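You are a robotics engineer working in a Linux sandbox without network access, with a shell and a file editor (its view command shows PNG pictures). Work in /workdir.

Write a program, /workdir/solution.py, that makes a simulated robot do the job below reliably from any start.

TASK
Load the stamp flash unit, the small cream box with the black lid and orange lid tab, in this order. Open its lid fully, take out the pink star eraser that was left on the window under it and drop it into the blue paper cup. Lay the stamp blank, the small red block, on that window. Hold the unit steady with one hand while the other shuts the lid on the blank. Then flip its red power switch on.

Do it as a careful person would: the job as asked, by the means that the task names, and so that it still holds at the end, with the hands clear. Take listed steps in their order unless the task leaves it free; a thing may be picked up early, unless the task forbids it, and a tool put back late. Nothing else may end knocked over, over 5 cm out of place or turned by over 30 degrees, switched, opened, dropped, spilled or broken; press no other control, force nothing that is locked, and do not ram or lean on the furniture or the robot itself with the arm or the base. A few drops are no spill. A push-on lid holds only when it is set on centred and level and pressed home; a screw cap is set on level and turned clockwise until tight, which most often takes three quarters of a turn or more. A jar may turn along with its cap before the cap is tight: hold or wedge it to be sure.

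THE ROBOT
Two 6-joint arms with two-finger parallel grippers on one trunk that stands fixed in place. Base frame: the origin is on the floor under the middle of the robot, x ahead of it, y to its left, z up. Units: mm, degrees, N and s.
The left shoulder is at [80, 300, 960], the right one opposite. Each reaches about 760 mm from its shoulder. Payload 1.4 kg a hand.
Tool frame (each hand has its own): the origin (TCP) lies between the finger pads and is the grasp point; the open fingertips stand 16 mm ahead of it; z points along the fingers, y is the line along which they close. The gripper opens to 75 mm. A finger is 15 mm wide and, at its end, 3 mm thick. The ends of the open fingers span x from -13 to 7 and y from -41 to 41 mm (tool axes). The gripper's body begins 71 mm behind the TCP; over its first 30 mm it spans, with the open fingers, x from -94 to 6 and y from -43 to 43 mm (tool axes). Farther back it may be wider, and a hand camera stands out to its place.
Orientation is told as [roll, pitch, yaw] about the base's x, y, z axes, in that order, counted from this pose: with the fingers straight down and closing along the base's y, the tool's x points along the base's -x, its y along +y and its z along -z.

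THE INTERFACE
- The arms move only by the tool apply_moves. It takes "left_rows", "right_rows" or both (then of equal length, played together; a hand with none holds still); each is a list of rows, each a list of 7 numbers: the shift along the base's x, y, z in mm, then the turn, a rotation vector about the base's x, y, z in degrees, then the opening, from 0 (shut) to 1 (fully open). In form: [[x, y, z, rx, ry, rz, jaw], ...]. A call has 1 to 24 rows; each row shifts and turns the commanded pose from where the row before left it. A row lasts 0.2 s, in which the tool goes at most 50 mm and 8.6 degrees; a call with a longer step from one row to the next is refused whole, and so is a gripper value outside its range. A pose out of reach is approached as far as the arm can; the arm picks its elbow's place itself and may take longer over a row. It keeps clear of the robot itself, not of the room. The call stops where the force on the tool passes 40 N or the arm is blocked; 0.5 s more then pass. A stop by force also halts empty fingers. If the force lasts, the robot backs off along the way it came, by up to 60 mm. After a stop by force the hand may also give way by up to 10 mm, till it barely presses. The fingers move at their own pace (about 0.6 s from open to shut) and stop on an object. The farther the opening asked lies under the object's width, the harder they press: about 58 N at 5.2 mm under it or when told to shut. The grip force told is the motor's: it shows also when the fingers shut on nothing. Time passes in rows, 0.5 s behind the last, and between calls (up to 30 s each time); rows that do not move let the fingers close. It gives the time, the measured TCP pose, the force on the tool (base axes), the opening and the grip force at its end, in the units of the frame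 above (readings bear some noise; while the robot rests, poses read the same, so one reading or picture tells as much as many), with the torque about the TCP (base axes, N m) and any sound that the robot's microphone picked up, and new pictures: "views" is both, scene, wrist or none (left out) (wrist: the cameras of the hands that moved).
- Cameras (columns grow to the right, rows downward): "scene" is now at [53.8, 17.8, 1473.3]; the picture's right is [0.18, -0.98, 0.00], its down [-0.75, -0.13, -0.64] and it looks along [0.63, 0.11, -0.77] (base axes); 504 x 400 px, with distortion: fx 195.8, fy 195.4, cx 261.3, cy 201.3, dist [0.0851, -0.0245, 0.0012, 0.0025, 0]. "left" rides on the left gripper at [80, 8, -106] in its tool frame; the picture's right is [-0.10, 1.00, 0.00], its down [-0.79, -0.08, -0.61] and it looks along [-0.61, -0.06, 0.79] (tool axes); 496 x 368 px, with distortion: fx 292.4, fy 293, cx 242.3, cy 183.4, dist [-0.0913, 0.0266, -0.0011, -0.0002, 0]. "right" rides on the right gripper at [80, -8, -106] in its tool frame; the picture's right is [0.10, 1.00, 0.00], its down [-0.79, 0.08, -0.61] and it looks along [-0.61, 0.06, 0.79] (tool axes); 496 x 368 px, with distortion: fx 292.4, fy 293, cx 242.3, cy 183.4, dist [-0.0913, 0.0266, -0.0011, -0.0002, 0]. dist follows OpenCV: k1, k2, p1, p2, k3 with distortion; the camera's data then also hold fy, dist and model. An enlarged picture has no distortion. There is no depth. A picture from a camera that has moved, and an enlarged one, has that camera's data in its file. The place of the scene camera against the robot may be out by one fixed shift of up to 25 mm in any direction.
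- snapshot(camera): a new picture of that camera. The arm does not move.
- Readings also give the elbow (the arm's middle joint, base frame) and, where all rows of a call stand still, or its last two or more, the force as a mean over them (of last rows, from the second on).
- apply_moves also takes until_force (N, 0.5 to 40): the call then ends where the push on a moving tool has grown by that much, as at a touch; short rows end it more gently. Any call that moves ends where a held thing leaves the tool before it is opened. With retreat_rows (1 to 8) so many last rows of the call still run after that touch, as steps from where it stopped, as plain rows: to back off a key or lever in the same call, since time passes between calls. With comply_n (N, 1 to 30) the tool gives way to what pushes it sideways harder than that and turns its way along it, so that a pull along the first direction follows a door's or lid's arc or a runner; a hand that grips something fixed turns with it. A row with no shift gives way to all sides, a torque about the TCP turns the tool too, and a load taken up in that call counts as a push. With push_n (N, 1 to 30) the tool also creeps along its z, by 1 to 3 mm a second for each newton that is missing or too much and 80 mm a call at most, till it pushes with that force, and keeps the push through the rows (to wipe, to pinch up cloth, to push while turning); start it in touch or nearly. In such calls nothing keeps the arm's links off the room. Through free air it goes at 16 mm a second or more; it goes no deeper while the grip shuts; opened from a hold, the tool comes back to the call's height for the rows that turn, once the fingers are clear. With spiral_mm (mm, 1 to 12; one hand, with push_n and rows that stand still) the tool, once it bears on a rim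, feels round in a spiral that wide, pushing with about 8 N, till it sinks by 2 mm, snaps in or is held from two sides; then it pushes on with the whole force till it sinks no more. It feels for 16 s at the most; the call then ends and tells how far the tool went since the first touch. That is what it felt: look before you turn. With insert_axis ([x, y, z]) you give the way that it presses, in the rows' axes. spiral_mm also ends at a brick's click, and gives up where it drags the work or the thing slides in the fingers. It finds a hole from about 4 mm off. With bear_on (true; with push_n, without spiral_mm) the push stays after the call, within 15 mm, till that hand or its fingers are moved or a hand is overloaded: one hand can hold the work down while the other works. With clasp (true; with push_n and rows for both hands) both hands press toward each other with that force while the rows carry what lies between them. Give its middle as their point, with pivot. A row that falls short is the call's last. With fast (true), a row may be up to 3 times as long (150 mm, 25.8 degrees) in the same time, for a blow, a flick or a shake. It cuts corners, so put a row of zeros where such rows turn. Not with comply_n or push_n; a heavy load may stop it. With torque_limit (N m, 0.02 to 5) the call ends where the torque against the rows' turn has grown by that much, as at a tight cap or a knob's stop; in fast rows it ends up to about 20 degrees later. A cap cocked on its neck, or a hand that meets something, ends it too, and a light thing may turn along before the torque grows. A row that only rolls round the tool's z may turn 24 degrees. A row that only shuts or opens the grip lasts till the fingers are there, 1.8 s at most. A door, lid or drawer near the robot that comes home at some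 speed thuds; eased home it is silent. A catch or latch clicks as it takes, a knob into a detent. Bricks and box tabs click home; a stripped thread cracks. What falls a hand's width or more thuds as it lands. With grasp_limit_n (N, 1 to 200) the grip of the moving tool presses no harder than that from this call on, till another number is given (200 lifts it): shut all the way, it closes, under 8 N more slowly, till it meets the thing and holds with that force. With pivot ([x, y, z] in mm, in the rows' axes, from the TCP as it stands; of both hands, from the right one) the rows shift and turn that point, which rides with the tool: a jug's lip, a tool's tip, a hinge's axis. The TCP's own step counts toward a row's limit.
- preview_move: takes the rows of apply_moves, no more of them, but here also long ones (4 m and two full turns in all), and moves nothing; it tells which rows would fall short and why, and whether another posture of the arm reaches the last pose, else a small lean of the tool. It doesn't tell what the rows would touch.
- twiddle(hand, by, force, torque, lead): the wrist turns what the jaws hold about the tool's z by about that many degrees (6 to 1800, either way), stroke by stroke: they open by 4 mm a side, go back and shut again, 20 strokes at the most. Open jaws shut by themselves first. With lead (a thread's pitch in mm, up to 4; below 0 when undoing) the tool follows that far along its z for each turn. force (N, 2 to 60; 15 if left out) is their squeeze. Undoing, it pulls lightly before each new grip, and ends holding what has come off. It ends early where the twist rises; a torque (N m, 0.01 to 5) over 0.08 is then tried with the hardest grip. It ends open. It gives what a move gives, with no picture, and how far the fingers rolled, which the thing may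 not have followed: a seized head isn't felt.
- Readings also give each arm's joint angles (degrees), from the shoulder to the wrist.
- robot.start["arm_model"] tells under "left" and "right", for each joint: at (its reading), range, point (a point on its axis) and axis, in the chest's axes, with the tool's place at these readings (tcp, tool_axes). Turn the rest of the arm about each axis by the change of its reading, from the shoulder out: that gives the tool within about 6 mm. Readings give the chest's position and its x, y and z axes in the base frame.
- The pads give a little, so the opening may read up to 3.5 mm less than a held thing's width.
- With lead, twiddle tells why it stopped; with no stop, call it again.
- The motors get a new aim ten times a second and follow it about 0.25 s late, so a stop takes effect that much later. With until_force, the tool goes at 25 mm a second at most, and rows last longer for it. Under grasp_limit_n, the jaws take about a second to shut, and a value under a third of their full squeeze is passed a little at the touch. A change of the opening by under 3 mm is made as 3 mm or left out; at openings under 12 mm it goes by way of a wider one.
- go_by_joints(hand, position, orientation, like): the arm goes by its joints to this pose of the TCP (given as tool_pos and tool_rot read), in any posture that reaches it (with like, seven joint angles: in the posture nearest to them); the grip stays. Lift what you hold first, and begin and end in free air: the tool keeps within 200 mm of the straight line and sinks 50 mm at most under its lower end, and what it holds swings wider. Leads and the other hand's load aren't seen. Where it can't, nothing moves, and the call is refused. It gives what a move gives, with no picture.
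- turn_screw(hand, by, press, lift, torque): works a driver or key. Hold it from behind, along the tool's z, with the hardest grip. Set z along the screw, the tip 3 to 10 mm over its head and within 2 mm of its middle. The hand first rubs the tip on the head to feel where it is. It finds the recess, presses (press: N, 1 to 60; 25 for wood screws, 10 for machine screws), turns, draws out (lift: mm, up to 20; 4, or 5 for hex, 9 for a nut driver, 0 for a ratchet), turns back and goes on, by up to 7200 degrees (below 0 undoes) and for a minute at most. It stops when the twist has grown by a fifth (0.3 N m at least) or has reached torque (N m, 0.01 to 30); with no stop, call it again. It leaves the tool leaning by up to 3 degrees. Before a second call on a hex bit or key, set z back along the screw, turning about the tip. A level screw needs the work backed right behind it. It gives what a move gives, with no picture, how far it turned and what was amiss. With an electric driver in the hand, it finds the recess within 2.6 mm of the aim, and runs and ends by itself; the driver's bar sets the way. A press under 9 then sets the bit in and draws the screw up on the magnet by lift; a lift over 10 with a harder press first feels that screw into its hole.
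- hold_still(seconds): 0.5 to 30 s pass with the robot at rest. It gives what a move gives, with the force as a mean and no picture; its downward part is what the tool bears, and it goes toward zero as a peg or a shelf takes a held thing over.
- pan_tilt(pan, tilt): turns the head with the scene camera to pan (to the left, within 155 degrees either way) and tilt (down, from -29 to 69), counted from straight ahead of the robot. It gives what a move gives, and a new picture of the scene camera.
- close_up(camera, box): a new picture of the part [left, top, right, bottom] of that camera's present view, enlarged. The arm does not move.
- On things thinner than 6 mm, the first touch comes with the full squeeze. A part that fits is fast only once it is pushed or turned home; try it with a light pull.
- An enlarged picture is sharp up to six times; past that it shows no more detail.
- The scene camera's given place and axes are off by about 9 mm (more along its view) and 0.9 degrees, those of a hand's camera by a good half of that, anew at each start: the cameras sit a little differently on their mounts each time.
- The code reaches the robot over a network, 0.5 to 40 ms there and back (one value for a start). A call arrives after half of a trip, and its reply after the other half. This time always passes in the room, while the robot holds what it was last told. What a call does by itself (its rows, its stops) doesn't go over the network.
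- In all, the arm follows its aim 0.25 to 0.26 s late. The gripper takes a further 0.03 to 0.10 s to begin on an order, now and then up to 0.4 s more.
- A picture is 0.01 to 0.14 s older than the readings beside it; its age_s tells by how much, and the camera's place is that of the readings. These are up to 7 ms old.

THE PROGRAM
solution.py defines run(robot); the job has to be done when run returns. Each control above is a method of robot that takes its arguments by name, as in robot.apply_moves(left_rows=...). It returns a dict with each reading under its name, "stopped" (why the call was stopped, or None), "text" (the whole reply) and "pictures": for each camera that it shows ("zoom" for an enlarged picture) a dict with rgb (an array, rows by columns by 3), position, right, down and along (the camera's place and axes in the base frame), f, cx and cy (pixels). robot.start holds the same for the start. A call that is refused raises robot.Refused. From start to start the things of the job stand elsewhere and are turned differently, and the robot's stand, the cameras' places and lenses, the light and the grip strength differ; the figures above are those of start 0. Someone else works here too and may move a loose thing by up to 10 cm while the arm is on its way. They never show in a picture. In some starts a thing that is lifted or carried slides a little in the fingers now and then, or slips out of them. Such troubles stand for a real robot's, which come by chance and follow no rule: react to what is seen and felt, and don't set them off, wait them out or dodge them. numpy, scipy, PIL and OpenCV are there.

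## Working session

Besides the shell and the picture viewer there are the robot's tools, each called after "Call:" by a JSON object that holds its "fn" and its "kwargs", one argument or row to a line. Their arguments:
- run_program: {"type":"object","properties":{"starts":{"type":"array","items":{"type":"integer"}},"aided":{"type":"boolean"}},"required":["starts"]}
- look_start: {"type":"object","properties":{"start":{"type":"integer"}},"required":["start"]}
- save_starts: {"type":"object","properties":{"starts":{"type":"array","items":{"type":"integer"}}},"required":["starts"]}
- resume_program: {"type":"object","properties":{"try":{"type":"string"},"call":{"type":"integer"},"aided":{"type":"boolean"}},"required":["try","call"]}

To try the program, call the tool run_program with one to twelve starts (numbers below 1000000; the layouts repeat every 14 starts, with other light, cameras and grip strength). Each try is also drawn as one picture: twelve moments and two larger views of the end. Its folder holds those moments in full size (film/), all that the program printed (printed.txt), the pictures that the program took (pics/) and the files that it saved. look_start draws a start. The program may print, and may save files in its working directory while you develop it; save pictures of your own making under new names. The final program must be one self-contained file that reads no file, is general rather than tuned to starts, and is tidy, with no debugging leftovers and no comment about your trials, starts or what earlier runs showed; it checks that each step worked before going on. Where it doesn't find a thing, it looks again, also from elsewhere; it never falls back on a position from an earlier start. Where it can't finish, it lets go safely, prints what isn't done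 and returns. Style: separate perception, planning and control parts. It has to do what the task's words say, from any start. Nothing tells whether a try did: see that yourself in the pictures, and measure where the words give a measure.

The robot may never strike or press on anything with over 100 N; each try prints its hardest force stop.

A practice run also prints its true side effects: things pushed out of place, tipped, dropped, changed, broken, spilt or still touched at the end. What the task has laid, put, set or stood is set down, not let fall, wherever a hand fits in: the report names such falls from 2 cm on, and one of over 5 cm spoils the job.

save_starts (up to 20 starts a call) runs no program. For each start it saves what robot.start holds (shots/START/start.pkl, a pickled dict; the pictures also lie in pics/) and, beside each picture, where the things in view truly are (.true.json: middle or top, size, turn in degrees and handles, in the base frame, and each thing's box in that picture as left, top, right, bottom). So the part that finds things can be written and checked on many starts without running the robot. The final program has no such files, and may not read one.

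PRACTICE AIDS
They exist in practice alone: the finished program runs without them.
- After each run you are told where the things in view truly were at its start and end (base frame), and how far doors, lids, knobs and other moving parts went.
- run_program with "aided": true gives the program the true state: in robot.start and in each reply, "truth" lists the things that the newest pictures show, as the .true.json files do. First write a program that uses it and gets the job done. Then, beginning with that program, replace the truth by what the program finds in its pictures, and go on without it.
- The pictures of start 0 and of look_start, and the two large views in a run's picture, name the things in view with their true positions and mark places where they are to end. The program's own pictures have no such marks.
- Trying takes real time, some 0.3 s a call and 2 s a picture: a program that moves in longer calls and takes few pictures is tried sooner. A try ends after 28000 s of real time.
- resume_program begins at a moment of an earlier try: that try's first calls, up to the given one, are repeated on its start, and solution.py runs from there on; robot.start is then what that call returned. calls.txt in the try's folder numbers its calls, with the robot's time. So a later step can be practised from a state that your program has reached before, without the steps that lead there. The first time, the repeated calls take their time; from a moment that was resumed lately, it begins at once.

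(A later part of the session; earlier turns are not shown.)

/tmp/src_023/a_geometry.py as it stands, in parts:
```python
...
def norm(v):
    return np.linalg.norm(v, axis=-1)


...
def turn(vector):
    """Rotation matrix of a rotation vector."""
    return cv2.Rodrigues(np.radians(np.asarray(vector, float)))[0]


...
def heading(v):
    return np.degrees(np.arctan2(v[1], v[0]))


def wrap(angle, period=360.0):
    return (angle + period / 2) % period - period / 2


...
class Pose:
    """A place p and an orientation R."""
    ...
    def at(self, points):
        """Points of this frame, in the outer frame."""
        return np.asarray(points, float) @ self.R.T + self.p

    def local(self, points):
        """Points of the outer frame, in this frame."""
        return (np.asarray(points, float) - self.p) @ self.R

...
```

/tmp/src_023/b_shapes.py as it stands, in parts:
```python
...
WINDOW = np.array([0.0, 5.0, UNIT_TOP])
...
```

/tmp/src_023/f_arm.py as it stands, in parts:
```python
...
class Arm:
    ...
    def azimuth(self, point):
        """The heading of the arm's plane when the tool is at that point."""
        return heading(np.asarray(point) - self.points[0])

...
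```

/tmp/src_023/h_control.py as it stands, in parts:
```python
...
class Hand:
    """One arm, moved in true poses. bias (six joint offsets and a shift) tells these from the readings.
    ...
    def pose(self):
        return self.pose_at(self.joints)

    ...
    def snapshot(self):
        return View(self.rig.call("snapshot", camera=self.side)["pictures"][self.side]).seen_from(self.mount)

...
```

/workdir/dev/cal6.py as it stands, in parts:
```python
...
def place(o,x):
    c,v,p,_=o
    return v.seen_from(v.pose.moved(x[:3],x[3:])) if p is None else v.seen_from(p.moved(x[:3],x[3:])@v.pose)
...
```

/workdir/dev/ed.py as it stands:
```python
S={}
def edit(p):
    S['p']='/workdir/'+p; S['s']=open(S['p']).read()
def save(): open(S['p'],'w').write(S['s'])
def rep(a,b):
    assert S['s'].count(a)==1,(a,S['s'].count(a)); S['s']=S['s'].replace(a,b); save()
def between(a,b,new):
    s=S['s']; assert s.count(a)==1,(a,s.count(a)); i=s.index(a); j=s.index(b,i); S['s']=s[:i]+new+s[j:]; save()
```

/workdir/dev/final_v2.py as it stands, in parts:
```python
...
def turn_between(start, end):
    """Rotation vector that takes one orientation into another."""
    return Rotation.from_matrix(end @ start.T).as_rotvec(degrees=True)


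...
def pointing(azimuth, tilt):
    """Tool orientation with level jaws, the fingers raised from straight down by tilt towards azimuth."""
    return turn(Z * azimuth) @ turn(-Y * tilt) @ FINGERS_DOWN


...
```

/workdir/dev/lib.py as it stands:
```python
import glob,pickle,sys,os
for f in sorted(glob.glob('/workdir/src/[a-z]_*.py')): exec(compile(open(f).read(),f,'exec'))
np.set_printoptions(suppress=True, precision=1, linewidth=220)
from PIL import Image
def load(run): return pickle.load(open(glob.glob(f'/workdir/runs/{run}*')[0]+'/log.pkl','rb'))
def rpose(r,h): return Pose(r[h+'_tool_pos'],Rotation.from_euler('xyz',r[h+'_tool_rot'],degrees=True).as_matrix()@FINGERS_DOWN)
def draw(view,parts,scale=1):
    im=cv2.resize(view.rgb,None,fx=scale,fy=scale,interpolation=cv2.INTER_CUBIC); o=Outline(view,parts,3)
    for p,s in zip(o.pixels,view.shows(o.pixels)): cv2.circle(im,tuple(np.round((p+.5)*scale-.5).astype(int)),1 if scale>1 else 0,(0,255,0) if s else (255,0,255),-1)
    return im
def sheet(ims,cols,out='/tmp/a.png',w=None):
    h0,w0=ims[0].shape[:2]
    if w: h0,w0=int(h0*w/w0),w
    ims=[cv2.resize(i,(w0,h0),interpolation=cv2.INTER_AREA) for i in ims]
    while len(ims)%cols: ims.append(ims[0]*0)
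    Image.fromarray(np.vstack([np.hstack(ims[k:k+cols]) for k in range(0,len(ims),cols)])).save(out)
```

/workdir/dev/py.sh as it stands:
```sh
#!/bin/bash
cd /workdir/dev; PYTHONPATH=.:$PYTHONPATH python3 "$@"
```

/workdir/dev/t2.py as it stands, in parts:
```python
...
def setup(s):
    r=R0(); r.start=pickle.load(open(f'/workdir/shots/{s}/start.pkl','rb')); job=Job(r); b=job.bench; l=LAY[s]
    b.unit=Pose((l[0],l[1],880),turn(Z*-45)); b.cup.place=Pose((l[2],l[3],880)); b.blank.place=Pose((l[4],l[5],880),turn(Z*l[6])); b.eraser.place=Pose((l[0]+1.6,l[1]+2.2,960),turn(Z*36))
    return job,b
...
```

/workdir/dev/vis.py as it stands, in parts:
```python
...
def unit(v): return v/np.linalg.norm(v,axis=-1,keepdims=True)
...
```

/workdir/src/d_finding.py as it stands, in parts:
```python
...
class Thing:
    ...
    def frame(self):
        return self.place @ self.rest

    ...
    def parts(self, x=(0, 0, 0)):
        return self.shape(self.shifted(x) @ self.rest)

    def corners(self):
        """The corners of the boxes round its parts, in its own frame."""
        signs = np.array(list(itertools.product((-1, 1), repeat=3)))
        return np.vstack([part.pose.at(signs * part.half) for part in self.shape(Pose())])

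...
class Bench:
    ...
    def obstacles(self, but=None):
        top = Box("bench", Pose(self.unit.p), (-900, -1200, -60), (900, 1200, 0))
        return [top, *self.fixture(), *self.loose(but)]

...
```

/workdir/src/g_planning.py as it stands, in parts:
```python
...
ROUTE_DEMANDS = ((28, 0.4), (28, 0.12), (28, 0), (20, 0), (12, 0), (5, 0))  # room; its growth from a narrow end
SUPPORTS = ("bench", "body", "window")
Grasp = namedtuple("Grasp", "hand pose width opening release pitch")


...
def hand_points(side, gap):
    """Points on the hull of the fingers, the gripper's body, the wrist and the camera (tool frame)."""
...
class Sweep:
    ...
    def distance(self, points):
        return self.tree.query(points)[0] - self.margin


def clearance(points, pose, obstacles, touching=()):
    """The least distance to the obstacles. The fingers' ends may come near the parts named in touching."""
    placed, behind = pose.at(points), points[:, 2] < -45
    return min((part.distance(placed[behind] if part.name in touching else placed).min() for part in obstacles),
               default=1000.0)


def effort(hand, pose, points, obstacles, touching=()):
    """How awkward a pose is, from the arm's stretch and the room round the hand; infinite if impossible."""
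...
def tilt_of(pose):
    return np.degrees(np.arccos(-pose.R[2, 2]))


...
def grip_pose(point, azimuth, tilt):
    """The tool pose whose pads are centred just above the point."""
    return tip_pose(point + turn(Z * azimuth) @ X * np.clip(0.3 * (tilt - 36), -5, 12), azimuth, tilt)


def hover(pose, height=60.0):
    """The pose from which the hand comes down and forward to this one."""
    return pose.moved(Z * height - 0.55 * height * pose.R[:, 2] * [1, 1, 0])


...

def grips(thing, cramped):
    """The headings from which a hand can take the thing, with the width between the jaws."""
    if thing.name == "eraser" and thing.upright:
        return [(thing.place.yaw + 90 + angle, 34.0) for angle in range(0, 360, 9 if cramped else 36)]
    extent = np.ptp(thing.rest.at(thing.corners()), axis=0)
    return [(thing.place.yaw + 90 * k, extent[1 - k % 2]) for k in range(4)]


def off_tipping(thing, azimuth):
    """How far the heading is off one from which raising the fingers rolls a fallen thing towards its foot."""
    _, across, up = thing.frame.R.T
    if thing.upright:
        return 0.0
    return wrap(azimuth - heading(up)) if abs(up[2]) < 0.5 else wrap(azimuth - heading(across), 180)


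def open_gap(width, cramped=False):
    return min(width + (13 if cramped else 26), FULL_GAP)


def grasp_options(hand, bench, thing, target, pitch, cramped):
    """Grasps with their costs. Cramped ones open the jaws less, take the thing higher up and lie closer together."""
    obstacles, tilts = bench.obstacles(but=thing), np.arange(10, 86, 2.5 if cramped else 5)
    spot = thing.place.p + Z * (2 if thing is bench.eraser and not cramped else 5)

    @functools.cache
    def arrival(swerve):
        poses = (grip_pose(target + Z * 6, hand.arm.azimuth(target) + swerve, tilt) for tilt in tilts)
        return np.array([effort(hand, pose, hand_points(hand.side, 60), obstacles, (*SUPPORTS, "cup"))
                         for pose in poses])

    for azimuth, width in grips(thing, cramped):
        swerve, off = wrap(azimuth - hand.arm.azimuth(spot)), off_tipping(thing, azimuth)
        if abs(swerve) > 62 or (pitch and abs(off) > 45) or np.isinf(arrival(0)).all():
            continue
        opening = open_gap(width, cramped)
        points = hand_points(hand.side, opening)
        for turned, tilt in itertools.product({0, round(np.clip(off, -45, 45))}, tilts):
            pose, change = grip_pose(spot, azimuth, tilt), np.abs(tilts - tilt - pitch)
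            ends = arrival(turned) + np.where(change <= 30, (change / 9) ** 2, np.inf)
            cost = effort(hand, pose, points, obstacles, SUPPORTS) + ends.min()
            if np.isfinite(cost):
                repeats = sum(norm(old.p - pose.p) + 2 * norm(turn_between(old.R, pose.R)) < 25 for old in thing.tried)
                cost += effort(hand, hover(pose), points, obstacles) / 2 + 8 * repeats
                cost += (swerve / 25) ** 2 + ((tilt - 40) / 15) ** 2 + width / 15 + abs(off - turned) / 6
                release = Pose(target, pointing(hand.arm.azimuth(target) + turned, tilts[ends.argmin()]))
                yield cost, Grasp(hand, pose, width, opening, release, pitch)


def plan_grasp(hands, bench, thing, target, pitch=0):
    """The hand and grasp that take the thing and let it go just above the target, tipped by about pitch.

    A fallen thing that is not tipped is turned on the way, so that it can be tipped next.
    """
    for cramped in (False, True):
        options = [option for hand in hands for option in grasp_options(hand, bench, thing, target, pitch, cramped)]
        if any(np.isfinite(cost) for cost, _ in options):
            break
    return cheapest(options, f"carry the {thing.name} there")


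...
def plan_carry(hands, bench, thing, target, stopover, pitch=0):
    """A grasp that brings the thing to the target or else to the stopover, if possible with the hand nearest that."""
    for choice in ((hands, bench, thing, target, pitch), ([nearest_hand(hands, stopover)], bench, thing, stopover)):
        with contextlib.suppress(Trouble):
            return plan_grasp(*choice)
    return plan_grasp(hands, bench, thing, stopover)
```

```bash
cd /workdir; for d in runs/0[2-3]*; do if [ -f $d/printed.txt ]; then n=$(grep -v "^Done" $d/printed.txt | head -3 | cut -c1-90 | tr '\n' ';'); [ -n "$n" ] && echo "$d: $n"; fi; done | tail -40; echo; grep -H "thing \(eraser\|blank\) True" runs/0[2-3]*/notes.txt | sed 's/  */ /g; s/\[ /[/g' | python3 -c "
import sys,re
seen=set()
for l in sys.stdin:
    m=re.search(r'runs/(\S+)/notes.txt:\[(\d+)\] thing (\w+) True \[.*?\] u \[(.*?)\]',l)
    if not m: continue
    u=[float(x) for x in m[4].split()]
    if u[2]>60 and (u[0]**2+(u[1]-5)**2)**.5>18 and (m[1],m[3]) not in seen:
        seen.add((m[1],m[3])); print(m[1],m[2],m[3],u,round((u[0]**2+(u[1]-5)**2)**.5))
"; sed -n 78,260p src/d_finding.py
```

```text
runs/021_start2: bin_eraser: the eraser is no longer where it was;bin_eraser: fake cup loss;shut_lid: the blank is no longer on the window;
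runs/021_start3: bin_eraser: fake cup loss;shut_lid: the blank is no longer on the window;switch_on: the switch is still off;
runs/021_start6: bin_eraser: fake cup loss;shut_lid: the blank is no longer on the window;switch_on: the switch is still off;
runs/022_start10: bin_eraser: fake cup loss;shut_lid: the blank is no longer on the window;
runs/022_start2: bin_eraser: fake cup loss;shut_lid: the blank is no longer on the window;switch_on: the switch is still off;
runs/023_start100: shut_lid: the blank is no longer on the window;
runs/023_start102: bin_eraser: found no way to look from above;bin_eraser: found no way to look from above;bin_eraser: found no way to look from above;
runs/023_start103: lay_blank: the blank is no longer where it was;
runs/023_start109: lay_blank: the blank is no longer where it was;
runs/023_start110: open_lid: the lid is no longer where it was;open_lid: the lid is no longer where it was;open_lid: the lid is no longer where it was;
runs/024_start101: lay_blank: the left hand does not see the blank where it was;switch_on: the switch is still off;END CHECK True;
runs/024_start102: END CHECK True;
runs/024_start110: END CHECK True;
runs/025_start19: Giving up (can only concatenate str (not "int") to str). Not done: shut the lid; switch th;
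runs/026_start19: shut_lid: the blank was not seen under the lid where it had been laid;END CHECK True;
runs/027_start213: END CHECK True;
runs/027_start214: lay_blank: the left hand does not see the blank where it was;END CHECK True;
runs/027_start215: END CHECK True;
runs/027_start216: END CHECK True;
runs/027_start217: lay_blank: the left hand does not see the blank where it was;
runs/027_start219: END CHECK True;
runs/027_start220: END CHECK True;
runs/027_start221: END CHECK True;
runs/027_start223: END CHECK True;
runs/028_start19: shut_lid: the blank is not seen under the lid where it was laid;END CHECK True;
runs/028_start6: shut_lid: the blank is not seen under the lid where it was laid;END CHECK True;
runs/029_start300: lay_blank: the right hand does not see the blank where it was;
runs/029_start301: shut_lid: the blank is not seen under the lid where it was laid;shut_lid: the blank is not seen under the lid where it was laid;
runs/029_start306: shut_lid: the blank is not seen under the lid where it was laid;shut_lid: the blank is not seen under the lid where it was laid;
runs/029_start307: lay_blank: the left hand does not see the blank where it was;
runs/029_start311: open_lid: found no way to reach the lid;open_lid: found no way to reach the lid;open_lid: found no way to reach the lid;
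runs/030_start301: shut_lid: the blank is not seen under the lid where it was laid;
runs/030_start306: shut_lid: the blank is not seen under the lid where it was laid;
runs/030_start311: open_lid: found no way to reach the lid;open_lid: found no way to reach the lid;open_lid: found no way to reach the lid;
runs/032_start417: shut_lid: the blank is no longer on the window;
runs/034_start511: shut_lid: the blank is not seen under the lid where it was laid;
runs/034_start513: shut_lid: the blank is not seen under the lid where it was laid;
runs/034_start514: shut_lid: the blank is not seen under the lid where it was laid;
runs/034_start516: shut_lid: the blank is no longer on the window;
runs/034_start517: bin_eraser: the fingers did not close on the eraser;

021_start2 81 eraser [-12.9, -56.9, 80.0] 63
021_start3 82 eraser [-19.0, -56.9, 80.0] 65
021_start6 79 eraser [-9.5, -51.7, 80.0] 57
022_start10 76 eraser [-11.8, -48.0, 80.0] 54
022_start2 51 eraser [-52.6, 27.9, 80.0] 57
023_start100 133 blank [27.8, -38.7, 80.0] 52
023_start104 54 eraser [-37.0, 37.8, 80.0] 49
023_start108 58 eraser [-51.1, 44.7, 80.0] 65
032_start417 140 blank [-47.4, -9.3, 80.0] 50
    while len(found) < count and contrast.max() > 0.06:
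        found.append((contrast.max(), grid.reshape(-1, 3)[contrast.argmax()]))
        contrast[norm(grid - found[-1][1]) < 1.2 * size] = 0
    return found


def unit_guesses(view):
    """Poses of the shut unit, likeliest first: an orange patch at a dark square on something pale."""
    lid = [(u, v, TAB[2]) for u in (-50, 0, 50) for v in (-32, 20, 75)]
    rim = [(-85, -40, 75), (-85, 10, 75), (-85, -78, 75), (-40, -82, 75), (85, -30, 75), (85, 20, 75)]

    def likeness(unit):
        dark = np.percentile(view.sample("dark", unit.at(lid)), 20) - np.median(view.sample("dark", unit.at(rim)))
        orange = view.sample("orange", unit.at([TAB]))[0] - np.median(view.sample("orange", unit.at(rim)))
        return min(dark, orange) + 0.2 * dark

    turns = [turn(Z * yaw) for yaw in range(0, 360, 5)]
    guesses = [max((Pose(spot - R @ TAB, R) for R in turns), key=likeness)
               for _, spot in spots(view, "orange", BENCH_HEIGHT + TAB[2], 45, 14)]
    return sorted(guesses, key=likeness, reverse=True)[:3]


def fit_shut_unit(view, guess):
    """The shut unit's pose, and the shift and turn of the camera that set it level on the bench; or None."""
    def model(x):
        camera, unit = view.pose.moved(Z * x[0], (x[1], x[2], 0)), guess.moved(x[3:6], Z * x[6])
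        return view.seen_from(camera), unit_parts(unit, 0, LEVER_OFF)

    fit = Fit(model, [16, 1, 1, 30, 30, 5, 8], 80, 3.0)
    return (guess.moved(fit.x[3:6], Z * fit.x[6]), np.r_[0, 0, fit.x[:3], 0]) if fit.share() > 0.65 else None


def fit_camera(view, bench, least_share=0.65):
    """The shift and turn of the camera that bring the unit to where it is known to stand."""
    def model(x):
        return view.seen_from(view.pose.moved(x[:3], x[3:])), bench.fixture()

    fit = Fit(model, [8, 8, 8, 0.7, 0.7, 0.7], 50, 3.0)
    return fit.x if fit.share() > least_share else np.zeros(6)


def fit_mount(view, gap):
    """The pose of a hand's camera in the tool frame, corrected by the outline of the fingers."""
    def model(x):
        return view.seen_from(view.pose.moved(x[:3], x[3:])), [Finger(side, gap) for side in (-1, 1)]

    fit = Fit(model, [5, 4, 5, 0.35, 0.35, 0.35], 30, 2.0)
    return view.pose.moved(fit.x[:3], fit.x[3:]) if fit.share() > 0.7 else view.pose


def fit_hold(view, thing, hold):
    """The pose of a held thing in the tool frame, corrected by how far it has slid or turned between the pads."""
    fit = Fit(lambda x: (view, thing.shape(hold.moved(x[:3], Y * x[3]))), [6, 1.5, 6, 9], 40, 2.0)
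    return hold.moved(fit.x[:3], Y * fit.x[3]) if fit.share() > 0.6 else hold


def beside_hand(view, gap):
    """The pixels of a hand camera's view (posed in the tool frame) that the hand itself leaves open."""
    mask = np.zeros(view.free.shape, np.uint8)
    body = [(6.5, -62, -60), (6.5, 62, -60), (6.5, 62, -120), (6.5, -62, -120)]
    for shape in [body] + [Finger(side, gap).place(Finger.SHADOW) for side in (-1, 1)]:
        cv2.fillPoly(mask, [np.round(view.project(shape)).astype(np.int32)], 1)
    return cv2.dilate(mask, np.ones((9, 9), np.uint8)) == 0


def fit_unit(view, bench, lid_angles):
    """Updates the unit's place and its lid's angle from a picture. Tells whether it matched."""
    def model(lid):
        return lambda x: (view, unit_parts(bench.unit.moved((x[0], x[1], 0), Z * x[2]), lid + x[3], bench.lever)
                          + blinds(bench.loose()))

    for lid in lid_angles:
        fit = Fit(model(lid), [45, 45, 8, 6], 140)
        if fit.share() > 0.65 and fit.share("lid", "tab") > 0.55:
            bench.unit, bench.lid = bench.unit.moved((fit.x[0], fit.x[1], 0), Z * fit.x[2]), lid + fit.x[3]
            return True
    return False


def fit_lever(view, bench):
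    """Updates the angle of the switch's lever from a picture. Tells whether it matched."""
    def model(lever):
        return lambda x: (view, unit_parts(bench.unit.moved(x[:3]), bench.lid, lever + x[3]))

    fits = {lever: Fit(model(lever), [1.5, 1.5, 1.5, 8], 14, 2.0, 1) for lever in (LEVER_OFF, 0, LEVER_ON)}
    lever, fit = max(fits.items(), key=lambda entry: entry[1].share("lever"))
    if fit.share("lever") > 0.55:
        bench.lever = lever + fit.x[3]
    return fit.share("lever") > 0.55


def fit_thing(view, bench, thing, spot):
    """Looks for the thing near a spot on its support, in every turn and on each side. Tells whether it is there."""
    guess, screens, found = copy.copy(thing), blinds(bench.fixture()), []
    for guess.rest in thing.rests:
        for yaw in range(0, thing.period if guess.upright else 180, 24):
            guess.place = Pose(spot, turn(Z * yaw))
            fit = Fit(lambda x: (view, guess.parts(x) + screens), [12, 12, 15], 55, 3.0, 1)
            found.append((fit.share() - 0.03 * (not guess.upright), guess.shifted(fit.x), guess.rest))
    share, place, rest = max(found, key=lambda entry: entry[0])
    if share > 0.64:
        thing.place, thing.rest = place, rest
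    return share > 0.64


def locate(thing, bench, view, enlarge):
    """Finds a loose thing on the bench or on the unit. enlarge(point, radius) gives a closer picture."""
    middle, candidates = 0.7 * thing.corners()[:, 2].max(), []
    for level in bench.unit.p[2] + np.array([0, UNIT_TOP]):
        for contrast, spot in spots(view, thing.shade, level + middle, thing.size, 10):
            hidden = any(part.hides(view.pose.p, spot[None])[0] for part in bench.fixture())
            if not hidden and abs(bench.level_under(spot) - level) < 1:
                nearness = np.exp(-norm((spot - (thing.place or bench.unit).p)[:2]) / 150)
                candidates.append((contrast * (1 + 4 * nearness), spot))
    for _, spot in sorted(candidates, key=lambda entry: -entry[0])[:6]:
        if fit_thing(enlarge(spot, 60 + thing.size), bench, thing, spot - Z * middle):
            return True
    return False


def pink_in_cup(view, cup):
    """Whether something much redder than the cup shows through its mouth."""
    grid = np.stack(np.meshgrid(np.arange(-40, 41), np.arange(-40, 41), [CUP_HEIGHT]), -1).reshape(-1, 3)
    mouth = cup.place.at(grid[norm(grid[:, :2]) < CUP_RADIUS - 3])
    redness = view.sample("red", mouth[view.shows(view.project(mouth))])
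    return len(redness) > 500 and (redness > np.percentile(redness, 25) + 0.4).sum() > 30


def blank_in_gap(view, bench):
    """Whether a level view under the shut lid shows red across the blank's width, about where it was laid."""
    error, block, slack = fit_camera(view, bench, 0.3), bench.blank.parts()[0], 7
    view = view.seen_from(view.pose.moved(error[:3], error[3:]))
    across = direction(np.cross(block.pose.p - view.pose.p, Z))
    half_width = int(np.abs(across @ block.pose.R) @ block.half - 4)
    offsets = np.outer(np.arange(-half_width - slack, half_width + slack + 1), across)
    red = view.sample("red", block.pose.at(np.outer((-5, -2, 1), Z))[:, None] + offsets).max(0) > 0.2
    return max(red[start:start + 2 * half_width + 1].mean() for start in range(2 * slack + 1)) > 0.9


def on_window(bench, thing):
    """Whether the thing lies upright and wholly on the window."""
    corners = bench.unit.local(thing.frame.at(thing.corners())) - WINDOW
    return thing.upright and abs(corners[:, 2].min()) < 3 and (np.abs(corners[:, :2]) < WINDOW_HALF).all()
```

```bash
cd /workdir; cat src/f_arm.py
```

```text
# ======================================================================================================
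# Planning: the arms' kinematics
# ======================================================================================================


class Arm:
    """The kinematics of one arm, from the model that the robot gives of itself."""

    JOINTS = [0, 1, 3, 4, 5, 6]  # the readings of joints that move
    STIFFNESS = np.array([1400, 1400, 1400, 350, 250, 250])  # N mm a degree
    FRICTION = np.array([0.18, 0.6, 0.38, 0.22, 0.15, 0.2])  # degrees by which a moving joint trails

    def __init__(self, start, side):
        model = start["arm_model"][side]
        chest = Pose(start["chest position"], np.array(start["chest axes"], float).T)
        self.home, self.limits = np.array(model["at"])[self.JOINTS], np.array(model["range"])[self.JOINTS]
        self.points = chest.at(np.array(model["point"])[self.JOINTS])
        self.axes = direction(np.array(model["axis"])[self.JOINTS] @ chest.R.T)
        self.tool = chest @ Pose(model["tcp"], Rotation.from_matrix(np.array(model["tool_axes"]).T).as_matrix())

    def chain(self, joints):
        """The tool's pose, and a point on each joint's axis with that axis."""
        R, p, points, axes = np.eye(3), np.zeros(3), [], []
        for point, axis, angle in zip(self.points, self.axes, joints - self.home):
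            points.append(R @ point + p)
            axes.append(R @ axis)
            step = turn(axis * angle)
            R, p = R @ step, p + R @ (point - step @ point)
        return Pose(p, R) @ self.tool, np.array(points), np.array(axes)

    def forward(self, joints):
        return self.chain(joints)[0]

    def azimuth(self, point):
        """The heading of the arm's plane when the tool is at that point."""
        return heading(np.asarray(point) - self.points[0])

    def levers(self, joints):
        """How far the tool moves for a radian of each joint."""
        pose, points, axes = self.chain(joints)
        return np.cross(axes, pose.p - points)

    def give(self, joints, force):
        """How far the soft joints have to be commanded beyond their place for the tool to exert a force."""
        return self.levers(joints) @ force / self.STIFFNESS

    def correction(self, joints, shift, sense):
        """A small change of the joints that shifts the tool about so, with no large joint turning against sense."""
        slopes = np.r_[np.radians(self.levers(joints).T), 0.7 * self.chain(joints)[2].T, 0.7 * np.eye(6)]
        back = np.where(np.arange(6) < 3, 1e-3, 2.0)
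        bounds = -np.where(sense < 0, 2.0, back), np.where(sense > 0, 2.0, back)
        return lsq_linear(slopes, np.r_[shift, np.zeros(9)], bounds).x

    def seed(self, goal):
        return np.array([self.azimuth(goal.p) * self.axes[0, 2], 35, 60, 35, 90, 0])

    def inverse(self, goal, seed):
        """Joint angles for the goal, near the seed, and by how much they miss it (mm)."""
        joints = np.array(seed, float)
        for _ in range(40):
            pose, points, axes = self.chain(joints)
            miss = np.r_[goal.p - pose.p, 200 * np.radians(turn_between(pose.R, goal.R))]
            if norm(miss) < 0.1:
                break
            slopes = np.r_[np.cross(axes, pose.p - points).T, 200 * axes.T]
            step = np.degrees(np.linalg.solve(slopes.T @ slopes + 25 * np.eye(6), slopes.T @ miss))
            joints = joints + step * min(1, 20 / np.abs(step).max())
            joints[2] = max(joints[2], 12)
        return joints, norm(miss)
```

```bash
cd /workdir; cat > dev/t17.py <<'E'
from t2 import *
from multiprocessing import Pool
import functools
@functools.cache
def laid(s):
    job,b=setup(s); b.lid=100; b.eraser.place=None
    g=plan_carry(job.hands,b,b.blank,b.unit.at(WINDOW),b.unit.p+[-160,200,0])
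    return b.blank.place.yaw+heading(g.release.R[:,2])-heading(g.pose.R[:,2])
def make(k):
    rng=np.random.default_rng(k); s=int(rng.integers(14)); job,b=setup(s); b.lid=100
    for h in job.hands: h.bias=rng.normal(size=9)*Hand.BIAS_SPREAD*.6
    if k%2: t=b.eraser; yaw=rng.uniform(0,72); tg,st=b.cup.place.at(Z*90),b.unit.at((-15,-55,80))
    else: t=b.blank; b.eraser.place=None; yaw=laid(s)+rng.normal()*5; tg,st=b.unit.at(WINDOW),b.unit.p+[-160,200,0]
    while True:
        a,r=rng.uniform(0,6.283),rng.uniform(45,75); u,v=r*np.cos(a),5+r*np.sin(a); p=b.unit.at((u,v,80))
        t.place=Pose(p,turn(Z*yaw)); C=t.frame.at(t.corners()*[.85,.85,1] if k%2 else t.corners()); L=b.unit.local(C)
        if L[:,1].max()<74 and L[:,1].min()>-88 and abs(L[:,0]).max()<98 and t.parts()[0].distance(b.unit.at([(70,-64,88)]))[0]>11: break
    return job,b,t,tg,st,s,u,v,norm(p[:2])-norm(b.unit.at(WINDOW)[:2])
def case(k):
    job,b,t,tg,st,s,u,v,far=make(k); t0=time.time(); head=(k,s,t.name,round(u),round(v),round(far))
    try: g=plan_carry(job.hands,b,t,tg,st)
    except Trouble as e: return (*head,None)
    P=hand_points(g.hand.side,g.opening); ob=b.obstacles(but=t)
    cup=[clearance(P,hover(g.pose,h),b.cup.parts()) for h in (0,10,20,30,45,60)]
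    rest=[clearance(P,hover(g.pose,h),[o for o in ob if o.name!='cup'],SUPPORTS) for h in (0,10,20,30,45,60)]
    return (*head,g.hand.side[0],round(tilt_of(g.pose)),round(wrap(heading(g.pose.R[:,2])-g.hand.arm.azimuth(t.place.p))),np.round(cup).astype(int).tolist(),np.round(rest).astype(int).tolist(),'relay' if np.allclose(g.release.p,st) else '',round(time.time()-t0,1))
if __name__=='__main__':
    R=Pool(2).map(case,range(int(sys.argv[1])),1)
    pickle.dump(R,open(sys.argv[2],'wb'))
    for name,G in (('near',[r for r in R if r[5]<15]),('far',[r for r in R if r[5]>=15])):
        ok=[r for r in G if r[6]]
        print(name,len(G),'no plan',len(G)-len(ok),[r[:6] for r in G if not r[6]],'relay',sum(bool(r[11]) for r in ok),'time %.1f max %.1f'%(np.mean([r[12] for r in ok]),max(r[12] for r in ok)))
        print([(lim,'cup',sum(min(r[9])<lim for r in ok),'rest',sum(min(r[10])<lim for r in ok)) for lim in (0,5,10,15,20)])
        for r in ok:
            if min(r[9])<12 or min(r[10])<1: print(*r)
E
time dev/py.sh t17.py 400 /tmp/before.pkl
```

```text
near 262 no plan 12 [(40, 7, 'blank', -42, 49, 0), (80, 12, 'blank', -32, 49, 3), (98, 4, 'blank', 40, -36, -3), (110, 8, 'blank', -47, 48, 5), (186, 0, 'blank', 52, -35, 2), (188, 5, 'blank', -35, 51, 1), (216, 13, 'blank', -39, 41, 5), (254, 4, 'blank', -33, 40, 6), (264, 1, 'blank', -53, 44, -16), (270, 8, 'blank', 26, -43, -17), (334, 8, 'blank', 35, -41, -9), (352, 3, 'blank', 43, -22, 9)] relay 0 time 0.5 max 2.4
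[(0, 'cup', 2, 'rest', 0), (5, 'cup', 3, 'rest', 11), (10, 'cup', 4, 'rest', 35), (15, 'cup', 4, 'rest', 58), (20, 'cup', 9, 'rest', 82)]
192 11 blank 29 -49 -11 r 70 49 [11, 9, 8, 8, 14, 27] [8, 16, 23, 31, 43, 58]  0.4
274 7 blank 21 -35 -9 r 75 39 [8, 2, -5, -9, 2, 14] [9, 17, 25, 33, 46, 59]  0.4
322 1 blank 28 -35 0 r 70 44 [15, 8, 2, 6, 16, 27] [12, 19, 27, 34, 46, 58]  0.4
380 7 blank 33 -47 -6 r 80 44 [2, -4, -10, -17, -11, 2] [4, 13, 21, 30, 43, 58]  0.4
far 138 no plan 63 [(18, 12, 'blank', 45, 50, 63), (19, 8, 'eraser', 46, 19, 41), (28, 9, 'blank', 58, 39, 64), (35, 1, 'eraser', 31, 53, 54), (44, 9, 'blank', 52, 37, 58), (54, 4, 'blank', 35, 34, 45), (59, 11, 'eraser', 18, 50, 43), (87, 8, 'eraser', 49, 19, 43), (88, 7, 'blank', -12, 51, 22), (95, 6, 'eraser', 63, 41, 72), (103, 7, 'eraser', 15, 49, 40), (112, 2, 'blank', 42, 40, 55), (116, 3, 'blank', 37, 31, 44), (123, 0, 'eraser', 6, 55, 44), (125, 6, 'eraser', -1, 53, 29), (126, 4, 'blank', 70, -12, 35), (127, 7, 'eraser', 53, 39, 62), (131, 6, 'eraser', -2, 51, 26), (138, 9, 'blank', 58, 23, 52), (142, 0, 'blank', 67, 27, 58), (148, 1, 'blank', 66, 36, 72), (157, 0, 'eraser', 51, 36, 56), (162, 7, 'blank', 45, 17, 42), (163, 6, 'eraser', 57, 39, 66), (165, 8, 'eraser', 44, 51, 63), (174, 4, 'blank', 68, 20, 57), (191, 1, 'eraser', 29, 44, 47), (200, 0, 'blank', 51, 19, 42), (202, 2, 'blank', 48, 50, 66), (209, 9, 'eraser', 43, 48, 61), (218, 8, 'blank', 22, 48, 48), (223, 4, 'eraser', 16, 48, 43), (235, 9, 'eraser', 2, 51, 37), (243, 12, 'eraser', 33, 50, 53), (250, 5, 'blank', 26, 43, 44), (252, 11, 'blank', 68, 33, 70), (253, 8, 'eraser', 60, 45, 69), (258, 7, 'blank', 62, 32, 65), (263, 11, 'eraser', 40, 48, 58), (265, 10, 'eraser', 23, 55, 50), (271, 13, 'eraser', 15, 54, 47), (275, 3, 'eraser', 66,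 19, 55), (285, 10, 'eraser', -1, 53, 32), (286, 4, 'blank', 64, 24, 57), (287, 12, 'eraser', 42, 42, 56), (291, 0, 'eraser', 20, 53, 51), (294, 1, 'blank', 49, 45, 63), (295, 2, 'eraser', 2, 50, 32), (305, 4, 'eraser', -32, 52, 17), (308, 8, 'blank', 56, -24, 17), (314, 6, 'blank', 48, 41, 60), (315, 8, 'eraser', 70, 3, 46), (320, 4, 'blank', 62, -21, 23), (323, 11, 'eraser', 36, 37, 48), (325, 0, 'eraser', 46, 53, 66), (328, 3, 'blank', 66, 5, 44), (335, 1, 'eraser', 37, 38, 49), (346, 7, 'blank', -15, 52, 21), (359, 6, 'eraser', 14, 49, 38), (360, 12, 'blank', 68, 23, 66), (372, 8, 'blank', 65, 19, 54), (386, 4, 'blank', 53, 34, 57), (391, 2, 'eraser', 16, 52, 43)] relay 0 time 0.6 max 6.0
[(0, 'cup', 1, 'rest', 0), (5, 'cup', 3, 'rest', 16), (10, 'cup', 3, 'rest', 28), (15, 'cup', 4, 'rest', 44), (20, 'cup', 7, 'rest', 56)]
2 11 blank 53 -38 15 r 75 39 [16, 11, 7, 4, 6, 16] [17, 22, 29, 36, 47, 60]  0.4
31 7 eraser 48 -32 15 r 75 25 [5, -1, -7, -12, -1, 11] [5, 12, 21, 29, 41, 55]  0.6
133 7 eraser 55 -33 19 r 60 12 [11, 14, 18, 23, 36, 50] [8, 14, 20, 27, 40, 55]  0.4
171 11 eraser 59 -19 31 r 70 29 [15, 8, 2, 3, 13, 24] [16, 23, 30, 37, 48, 59]  0.6
real	3m42.965s
user	7m22.450s
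sys	0m0.423s
```

```bash
cd /workdir; sed -n 54,92p runs/034_start517/calls.txt | tr '\n' ';'; cat > solution.py <<'E'
def run(robot):
    print({k: v for k, v in robot.start.items() if k.startswith("right") or k == "time"})
    robot.snapshot(camera="right")
    robot.snapshot(camera="scene")
    robot.close_up(camera="scene", box=[225, 140, 305, 204])
E
```

```text
54 88.0 s apply_moves;55 91.6 s apply_moves;56 92.5 s apply_moves;57 92.6 s close_up;58 93.1 s close_up;59 93.6 s snapshot;60 93.7 s close_up;61 93.8 s snapshot;62 93.9 s close_up;63 99.8 s apply_moves;64 99.9 s snapshot;65 103.5 s apply_moves;66 105.0 s apply_moves;67 105.1 s snapshot;68 108.0 s apply_moves;69 108.0 s snapshot;70 110.8 s apply_moves;71 112.1 s apply_moves;72 113.5 s apply_moves;73 115.4 s apply_moves;74 118.3 s apply_moves;75 119.6 s hold_still;76 121.0 s apply_moves;77 122.4 s apply_moves;78 125.0 s apply_moves;79 129.2 s apply_moves;80 130.3 s apply_moves;81 130.3 s close_up;82 130.8 s snapshot;83 130.9 s close_up;84 132.5 s snapshot;85 132.6 s close_up;86 132.7 s snapshot;87 132.8 s close_up;88 138.6 s apply_moves;89 138.6 s snapshot;90 141.9 s apply_moves;91 143.2 s apply_moves;92 143.2 s snapshot;
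```

Call:
{"fn": "resume_program", "kwargs": {
  "try": "034_start517",
  "call": 73
}}

```text
start 517: the program ran to its end; ended at 116 s after 3 calls; force stops 0; side effects: none; picture: runs/035_start517/film.png
truly, at the start (base frame, mm): flash unit lid middle [633.0, 63.0, 991.0], turned to -0.0 degrees (shut 0.0, open 100.0); treat cup middle [510.0, -179.0, 915.0], turned 40.0 degrees; stamp blank middle [492.0, 313.0, 891.0], turned 101.0 degrees; stamp flash unit middle [620.0, 50.0, 931.0], turned -45.0 degrees; stamp flash unit power switch middle [497.0, 26.0, 916.0], turned to -0.0 degrees (shut 0.0, open 48.0); bunting flag middle [475.0, -320.0, 880.0], its own corners [[410.0, -265.0, 880.0], [410.0, -375.0, 880.0], [540.0, -375.0, 880.0], [540.0, -265.0, 880.0]], 100% lying open; sign pouch middle [474.0, 494.0, 882.0], turned -93.0 degrees; sign pouch middle [470.0, 500.0, 881.0], turned -91.0 degrees; bar tack machine sew button middle [582.0, -390.0, 934.0], slid to -0.0 (shut 0.0, open 3.0); heat bench ribbon spool drawer middle [581.0, -248.0, 759.0], slid to 0.0 (shut 0.0, open 315.0); mini notebook drawer middle [581.0, 418.0, 759.0], slid to 0.0 (shut 0.0, open 315.0); bar tack machine power switch middle [587.0, -470.0, 984.0], turned to -0.0 degrees (shut 0.0, open 48.0); laminator power switch middle [580.0, 525.0, 934.0], turned to -0.0 degrees (shut 0.0, open 48.0); presser foot middle [660.0, -226.0, 995.0], slid to 30.0 (shut 0.0, open 30.0); stamp flash unit flash button middle [624.0, -45.0, 964.0], slid to -0.0 (shut 0.0, open 3.0); thread reel middle [650.0, -390.0, 1154.0], turned -90.0 degrees
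truly, at the end (base frame, mm): flash unit lid middle [689.0, 119.0, 1055.0], turned to 100.0 degrees (shut 0.0, open 100.0); star eraser middle [617.0, -5.0, 967.0], turned -77.0 degrees; treat cup middle [510.0, -179.0, 915.0], turned 40.0 degrees; stamp blank middle [492.0, 313.0, 891.0], turned 101.0 degrees; flash window top [622.0, 52.0, 960.0], turned -45.0 degrees; stamp flash unit middle [620.0, 50.0, 931.0], turned -45.0 degrees; stamp flash unit power switch middle [497.0, 26.0, 916.0], turned to -0.0 degrees (shut 0.0, open 48.0); stamp flash unit flash button middle [624.0, -45.0, 964.0], slid to -0.0 (shut 0.0, open 3.0); sign pouch middle [474.0, 494.0, 882.0], turned -93.0 degrees; sign pouch middle [470.0, 500.0, 881.0], turned -91.0 degrees; stamp flash unit cord middle [886.0, 57.0, 927.0]; laminator power switch middle [580.0, 525.0, 934.0], turned to -0.0 degrees (shut 0.0, open 48.0); heat bench ribbon spool drawer middle [581.0, -248.0, 759.0], slid to 0.0 (shut 0.0, open 315.0); bunting flag middle [475.0, -320.0, 880.0], its own corners [[410.0, -265.0, 880.0], [410.0, -375.0, 880.0], [540.0, -375.0, 880.0], [540.0, -265.0, 880.0]], 100% lying open; mini notebook drawer middle [581.0, 418.0, 759.0], slid to 0.0 (shut 0.0, open 315.0); laminator middle [710.0, 490.0, 960.0], turned -90.0 degrees
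truly, parts that move: flash unit lid turns from 0 (shut) to 100 (open) degrees: -0 at the start, -0 to 100 on the way, 100 at the end; stamp flash unit power switch turns from 0 (shut) to 48 (open) degrees: -0 at the start, -0 to -0 on the way, -0 at the end; bar tack machine sew button slides from 0 (shut) to 3 (open) mm: -0 at the start, -0 to -0 on the way, -0 at the end; heat bench ribbon spool drawer slides from 0 (shut) to 315 (open) mm: 0 at the start, 0 to 0 on the way, 0 at the end; mini notebook drawer slides from 0 (shut) to 315 (open) mm: 0 at the start, 0 to 0 on the way, 0 at the end; bar tack machine power switch turns from 0 (shut) to 48 (open) degrees: -0 at the start, -0 to -0 on the way, -0 at the end; laminator power switch turns from 0 (shut) to 48 (open) degrees: -0 at the start, -0 to -0 on the way, -0 at the end; presser foot slides from 0 (shut) to 30 (open) mm: 30 at the start, 30 to 30 on the way, 30 at the end
{'time': 115.4, 'right_tool_pos': [634.0, 1.8, 971.8], 'right_tool_rot': [8.5, -64.1, 58.7], 'right_ft_force': [3.0, 0.8, 1.3], 'right_mean force': [2.98, 1.03, 0.34], 'right_wrist_torque': [-0.02, 0.03, -0.06], 'right_finger_gap': 60.2, 'right_grasp_force': 0.1, 'right_joint angles': [18.7, 59.8, 0.0, 36.2, 30.4, 46.8, -22.7], 'right_elbow': [295.1, -220.0, 1093.0], "right joints allow a turn about the tool's z of": [20.0, -90.0]}
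```

Call:
{"fn": "resume_program", "kwargs": {
  "try": "034_start517",
  "call": 74
}}

```text
start 517: the program ran to its end; ended at 118 s after 3 calls; force stops 0; side effects: none; picture: runs/036_start517/film.png
truly, at the start (base frame, mm): flash unit lid middle [633.0, 63.0, 991.0], turned to -0.0 degrees (shut 0.0, open 100.0); treat cup middle [510.0, -179.0, 915.0], turned 40.0 degrees; stamp blank middle [492.0, 313.0, 891.0], turned 101.0 degrees; stamp flash unit middle [620.0, 50.0, 931.0], turned -45.0 degrees; stamp flash unit power switch middle [497.0, 26.0, 916.0], turned to -0.0 degrees (shut 0.0, open 48.0); bunting flag middle [475.0, -320.0, 880.0], its own corners [[410.0, -265.0, 880.0], [410.0, -375.0, 880.0], [540.0, -375.0, 880.0], [540.0, -265.0, 880.0]], 100% lying open; sign pouch middle [474.0, 494.0, 882.0], turned -93.0 degrees; sign pouch middle [470.0, 500.0, 881.0], turned -91.0 degrees; bar tack machine sew button middle [582.0, -390.0, 934.0], slid to -0.0 (shut 0.0, open 3.0); heat bench ribbon spool drawer middle [581.0, -248.0, 759.0], slid to 0.0 (shut 0.0, open 315.0); mini notebook drawer middle [581.0, 418.0, 759.0], slid to 0.0 (shut 0.0, open 315.0); bar tack machine power switch middle [587.0, -470.0, 984.0], turned to -0.0 degrees (shut 0.0, open 48.0); laminator power switch middle [580.0, 525.0, 934.0], turned to -0.0 degrees (shut 0.0, open 48.0); presser foot middle [660.0, -226.0, 995.0], slid to 30.0 (shut 0.0, open 30.0); stamp flash unit flash button middle [624.0, -45.0, 964.0], slid to -0.0 (shut 0.0, open 3.0); thread reel middle [650.0, -390.0, 1154.0], turned -90.0 degrees
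truly, at the end (base frame, mm): flash unit lid middle [689.0, 119.0, 1055.0], turned to 100.0 degrees (shut 0.0, open 100.0); star eraser middle [619.0, -7.0, 967.0], turned -92.0 degrees; treat cup middle [510.0, -179.0, 915.0], turned 40.0 degrees; stamp blank middle [492.0, 313.0, 891.0], turned 101.0 degrees; flash window top [622.0, 52.0, 960.0], turned -45.0 degrees; stamp flash unit middle [620.0, 50.0, 931.0], turned -45.0 degrees; stamp flash unit power switch middle [497.0, 26.0, 916.0], turned to -0.0 degrees (shut 0.0, open 48.0); stamp flash unit flash button middle [624.0, -45.0, 964.0], slid to -0.0 (shut 0.0, open 3.0); sign pouch middle [474.0, 494.0, 882.0], turned -93.0 degrees; sign pouch middle [470.0, 500.0, 881.0], turned -91.0 degrees; stamp flash unit cord middle [886.0, 57.0, 927.0]; laminator power switch middle [580.0, 525.0, 934.0], turned to -0.0 degrees (shut 0.0, open 48.0); heat bench ribbon spool drawer middle [581.0, -248.0, 759.0], slid to 0.0 (shut 0.0, open 315.0); bunting flag middle [475.0, -320.0, 880.0], its own corners [[410.0, -265.0, 880.0], [410.0, -375.0, 880.0], [540.0, -375.0, 880.0], [540.0, -265.0, 880.0]], 100% lying open; mini notebook drawer middle [581.0, 418.0, 759.0], slid to 0.0 (shut 0.0, open 315.0); laminator middle [710.0, 490.0, 960.0], turned -90.0 degrees
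truly, parts that move: flash unit lid turns from 0 (shut) to 100 (open) degrees: -0 at the start, -0 to 100 on the way, 100 at the end; stamp flash unit power switch turns from 0 (shut) to 48 (open) degrees: -0 at the start, -0 to -0 on the way, -0 at the end; bar tack machine sew button slides from 0 (shut) to 3 (open) mm: -0 at the start, -0 to -0 on the way, -0 at the end; heat bench ribbon spool drawer slides from 0 (shut) to 315 (open) mm: 0 at the start, 0 to 0 on the way, 0 at the end; mini notebook drawer slides from 0 (shut) to 315 (open) mm: 0 at the start, 0 to 0 on the way, 0 at the end; bar tack machine power switch turns from 0 (shut) to 48 (open) degrees: -0 at the start, -0 to -0 on the way, -0 at the end; laminator power switch turns from 0 (shut) to 48 (open) degrees: -0 at the start, -0 to -0 on the way, -0 at the end; presser foot slides from 0 (shut) to 30 (open) mm: 30 at the start, 30 to 30 on the way, 30 at the end
{'time': 118.3, 'right_tool_pos': [633.8, 3.2, 974.1], 'right_tool_rot': [7.9, -65.1, 59.6], 'right_ft_force': [-2.8, -0.9, -0.2], 'right_mean force': [-0.8, -0.24, -0.5], 'right_wrist_torque': [0.0, 0.0, -0.03], 'right_finger_gap': 0.0, 'right_grasp_force': 39.0, 'right_joint angles': [18.7, 58.6, 0.0, 38.7, 27.9, 46.3, -22.4], 'right_elbow': [292.1, -221.0, 1098.0], "right joints allow a turn about the tool's z of": [30.0, -90.0]}
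```

```bash
cd /workdir; cp dev/final_v2.py solution.py; cp -r src /tmp/src_v2; cp -r src dev/src_v2; cat > /tmp/e.py <<'E'
from ed import *
edit('src/g_planning.py')
between('def grips(thing, cramped):','def off_tipping','''def grips(thing, cramped):
    """The ways to take the thing: the hand's heading, the width between the jaws, and the opening to come with.

    Each comes with the spot for the pads. The more cramped, the more ways there are: with the jaws less open
    and higher up; then askew, so that they square the thing as they shut, and by its near end.
    """
    if thing.name == "eraser" and thing.upright:
        for angle in range(0, 360, 9 if cramped else 36):
            yield thing.place.yaw + 90 + angle, 34.0, open_gap(34.0, cramped), thing.place.at(Z * (5 if cramped else 2))
        return
    extent = np.ptp(thing.rest.at(thing.corners()), axis=0)
    for quarter in range(4):
        azimuth, width, depth = thing.place.yaw + 90 * quarter, extent[1 - quarter % 2], extent[quarter % 2]
        near_end = turn(Z * azimuth) @ X * -0.28 * depth + Z * min(0.4 * extent[2], 10)
        skews = (0, -12, 12, -24, 24)[:5 if depth > width else 3] if cramped > 1 else (0,)
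        for skew, offset in itertools.product(skews, (Z * 5, near_end) if cramped > 1 else (Z * 5,)):
            yield azimuth + skew, width, open_gap(width + 0.6 * abs(skew), cramped), thing.place.p + offset


''')
between('def grasp_options(','def plan_grasp','''def approach_cost(points, pose, bench):
    """What it costs to pass near the cup on the way down to the pose."""
    room = min(clearance(points, hover(pose, height), bench.cup.parts()) for height in range(0, 61, 12))
    return max(0, 24 - room) ** 2 / 8 + BRUSH_COST * (room < 8)


def grasp_options(hand, bench, thing, target, pitch, cramped):
    """Grasps with their costs."""
    obstacles, tilts = bench.obstacles(but=thing), np.arange(10, 86, 2.5 if cramped else 5)

    @functools.cache
    def arrival(swerve):
        poses = (grip_pose(target + Z * 6, hand.arm.azimuth(target) + swerve, tilt) for tilt in tilts)
        return np.array([effort(hand, pose, hand_points(hand.side, 60), obstacles, (*SUPPORTS, "cup"))
                         for pose in poses])

    for azimuth, width, opening, spot in grips(thing, cramped):
        swerve, off = wrap(azimuth - hand.arm.azimuth(spot)), off_tipping(thing, azimuth)
        if abs(swerve) > 62 or (pitch and abs(off) > 45) or np.isinf(arrival(0)).all():
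            continue
        points = hand_points(hand.side, opening)
        for turned, tilt in itertools.product({0, round(np.clip(off, -45, 45))}, tilts):
            pose, change = grip_pose(spot, azimuth, tilt), np.abs(tilts - tilt - pitch)
            ends = arrival(turned) + np.where(change <= 30, (change / 9) ** 2, np.inf)
            cost = effort(hand, pose, points, obstacles, SUPPORTS) + ends.min()
            if np.isfinite(cost):
                repeats = sum(norm(old.p - pose.p) + 2 * norm(turn_between(old.R, pose.R)) < 25 for old in thing.tried)
                cost += effort(hand, hover(pose), points, obstacles) / 2 + approach_cost(points, pose, bench)
                cost += (swerve / 25) ** 2 + ((tilt - 40) / 15) ** 2 + (width + opening) / 30 + abs(off - turned) / 6
                release = Pose(target, pointing(hand.arm.azimuth(target) + turned, tilts[ends.argmin()]))
                yield cost + 8 * repeats, Grasp(hand, pose, width, opening, release, pitch)


''')
rep('''    for cramped in (False, True):
        options = [option for hand in hands for option in grasp_options(hand, bench, thing, target, pitch, cramped)]
        if any(np.isfinite(cost) for cost, _ in options):
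''','''    for cramped in range(3):
        options = [option for hand in hands for option in grasp_options(hand, bench, thing, target, pitch, cramped)]
        if any(cost < BRUSH_COST for cost, _ in options):
''')
rep('''SUPPORTS = ("bench", "body", "window")
''','''SUPPORTS = ("bench", "body", "window")
BRUSH_COST = 500.0  # makes a way that may brush the cup the last resort
''')
E
dev/py.sh /tmp/e.py; time dev/py.sh t17.py 400 /tmp/after.pkl
```

```text
near 262 no plan 0 [] relay 0 time 0.7 max 7.0
[(0, 'cup', 0, 'rest', 0), (5, 'cup', 0, 'rest', 14), (10, 'cup', 0, 'rest', 42), (15, 'cup', 0, 'rest', 65), (20, 'cup', 3, 'rest', 94)]
far 138 no plan 47 [(18, 12, 'blank', 45, 50, 63), (19, 8, 'eraser', 46, 19, 41), (35, 1, 'eraser', 31, 53, 54), (54, 4, 'blank', 35, 34, 45), (59, 11, 'eraser', 18, 50, 43), (87, 8, 'eraser', 49, 19, 43), (95, 6, 'eraser', 63, 41, 72), (103, 7, 'eraser', 15, 49, 40), (116, 3, 'blank', 37, 31, 44), (123, 0, 'eraser', 6, 55, 44), (125, 6, 'eraser', -1, 53, 29), (126, 4, 'blank', 70, -12, 35), (127, 7, 'eraser', 53, 39, 62), (131, 6, 'eraser', -2, 51, 26), (142, 0, 'blank', 67, 27, 58), (157, 0, 'eraser', 51, 36, 56), (163, 6, 'eraser', 57, 39, 66), (165, 8, 'eraser', 44, 51, 63), (174, 4, 'blank', 68, 20, 57), (191, 1, 'eraser', 29, 44, 47), (200, 0, 'blank', 51, 19, 42), (209, 9, 'eraser', 43, 48, 61), (218, 8, 'blank', 22, 48, 48), (223, 4, 'eraser', 16, 48, 43), (235, 9, 'eraser', 2, 51, 37), (243, 12, 'eraser', 33, 50, 53), (253, 8, 'eraser', 60, 45, 69), (263, 11, 'eraser', 40, 48, 58), (265, 10, 'eraser', 23, 55, 50), (271, 13, 'eraser', 15, 54, 47), (275, 3, 'eraser', 66, 19, 55), (285, 10, 'eraser', -1, 53, 32), (286, 4, 'blank', 64, 24, 57), (287, 12, 'eraser', 42, 42, 56), (291, 0, 'eraser', 20, 53, 51), (295, 2, 'eraser', 2,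 50, 32), (305, 4, 'eraser', -32, 52, 17), (315, 8, 'eraser', 70, 3, 46), (323, 11, 'eraser', 36, 37, 48), (325, 0, 'eraser', 46, 53, 66), (328, 3, 'blank', 66, 5, 44), (335, 1, 'eraser', 37, 38, 49), (346, 7, 'blank', -15, 52, 21), (359, 6, 'eraser', 14, 49, 38), (372, 8, 'blank', 65, 19, 54), (386, 4, 'blank', 53, 34, 57), (391, 2, 'eraser', 16, 52, 43)] relay 0 time 1.2 max 5.9
[(0, 'cup', 0, 'rest', 0), (5, 'cup', 0, 'rest', 20), (10, 'cup', 0, 'rest', 38), (15, 'cup', 0, 'rest', 59), (20, 'cup', 2, 'rest', 71)]
real	6m17.490s
user	12m26.647s
sys	0m0.458s
```

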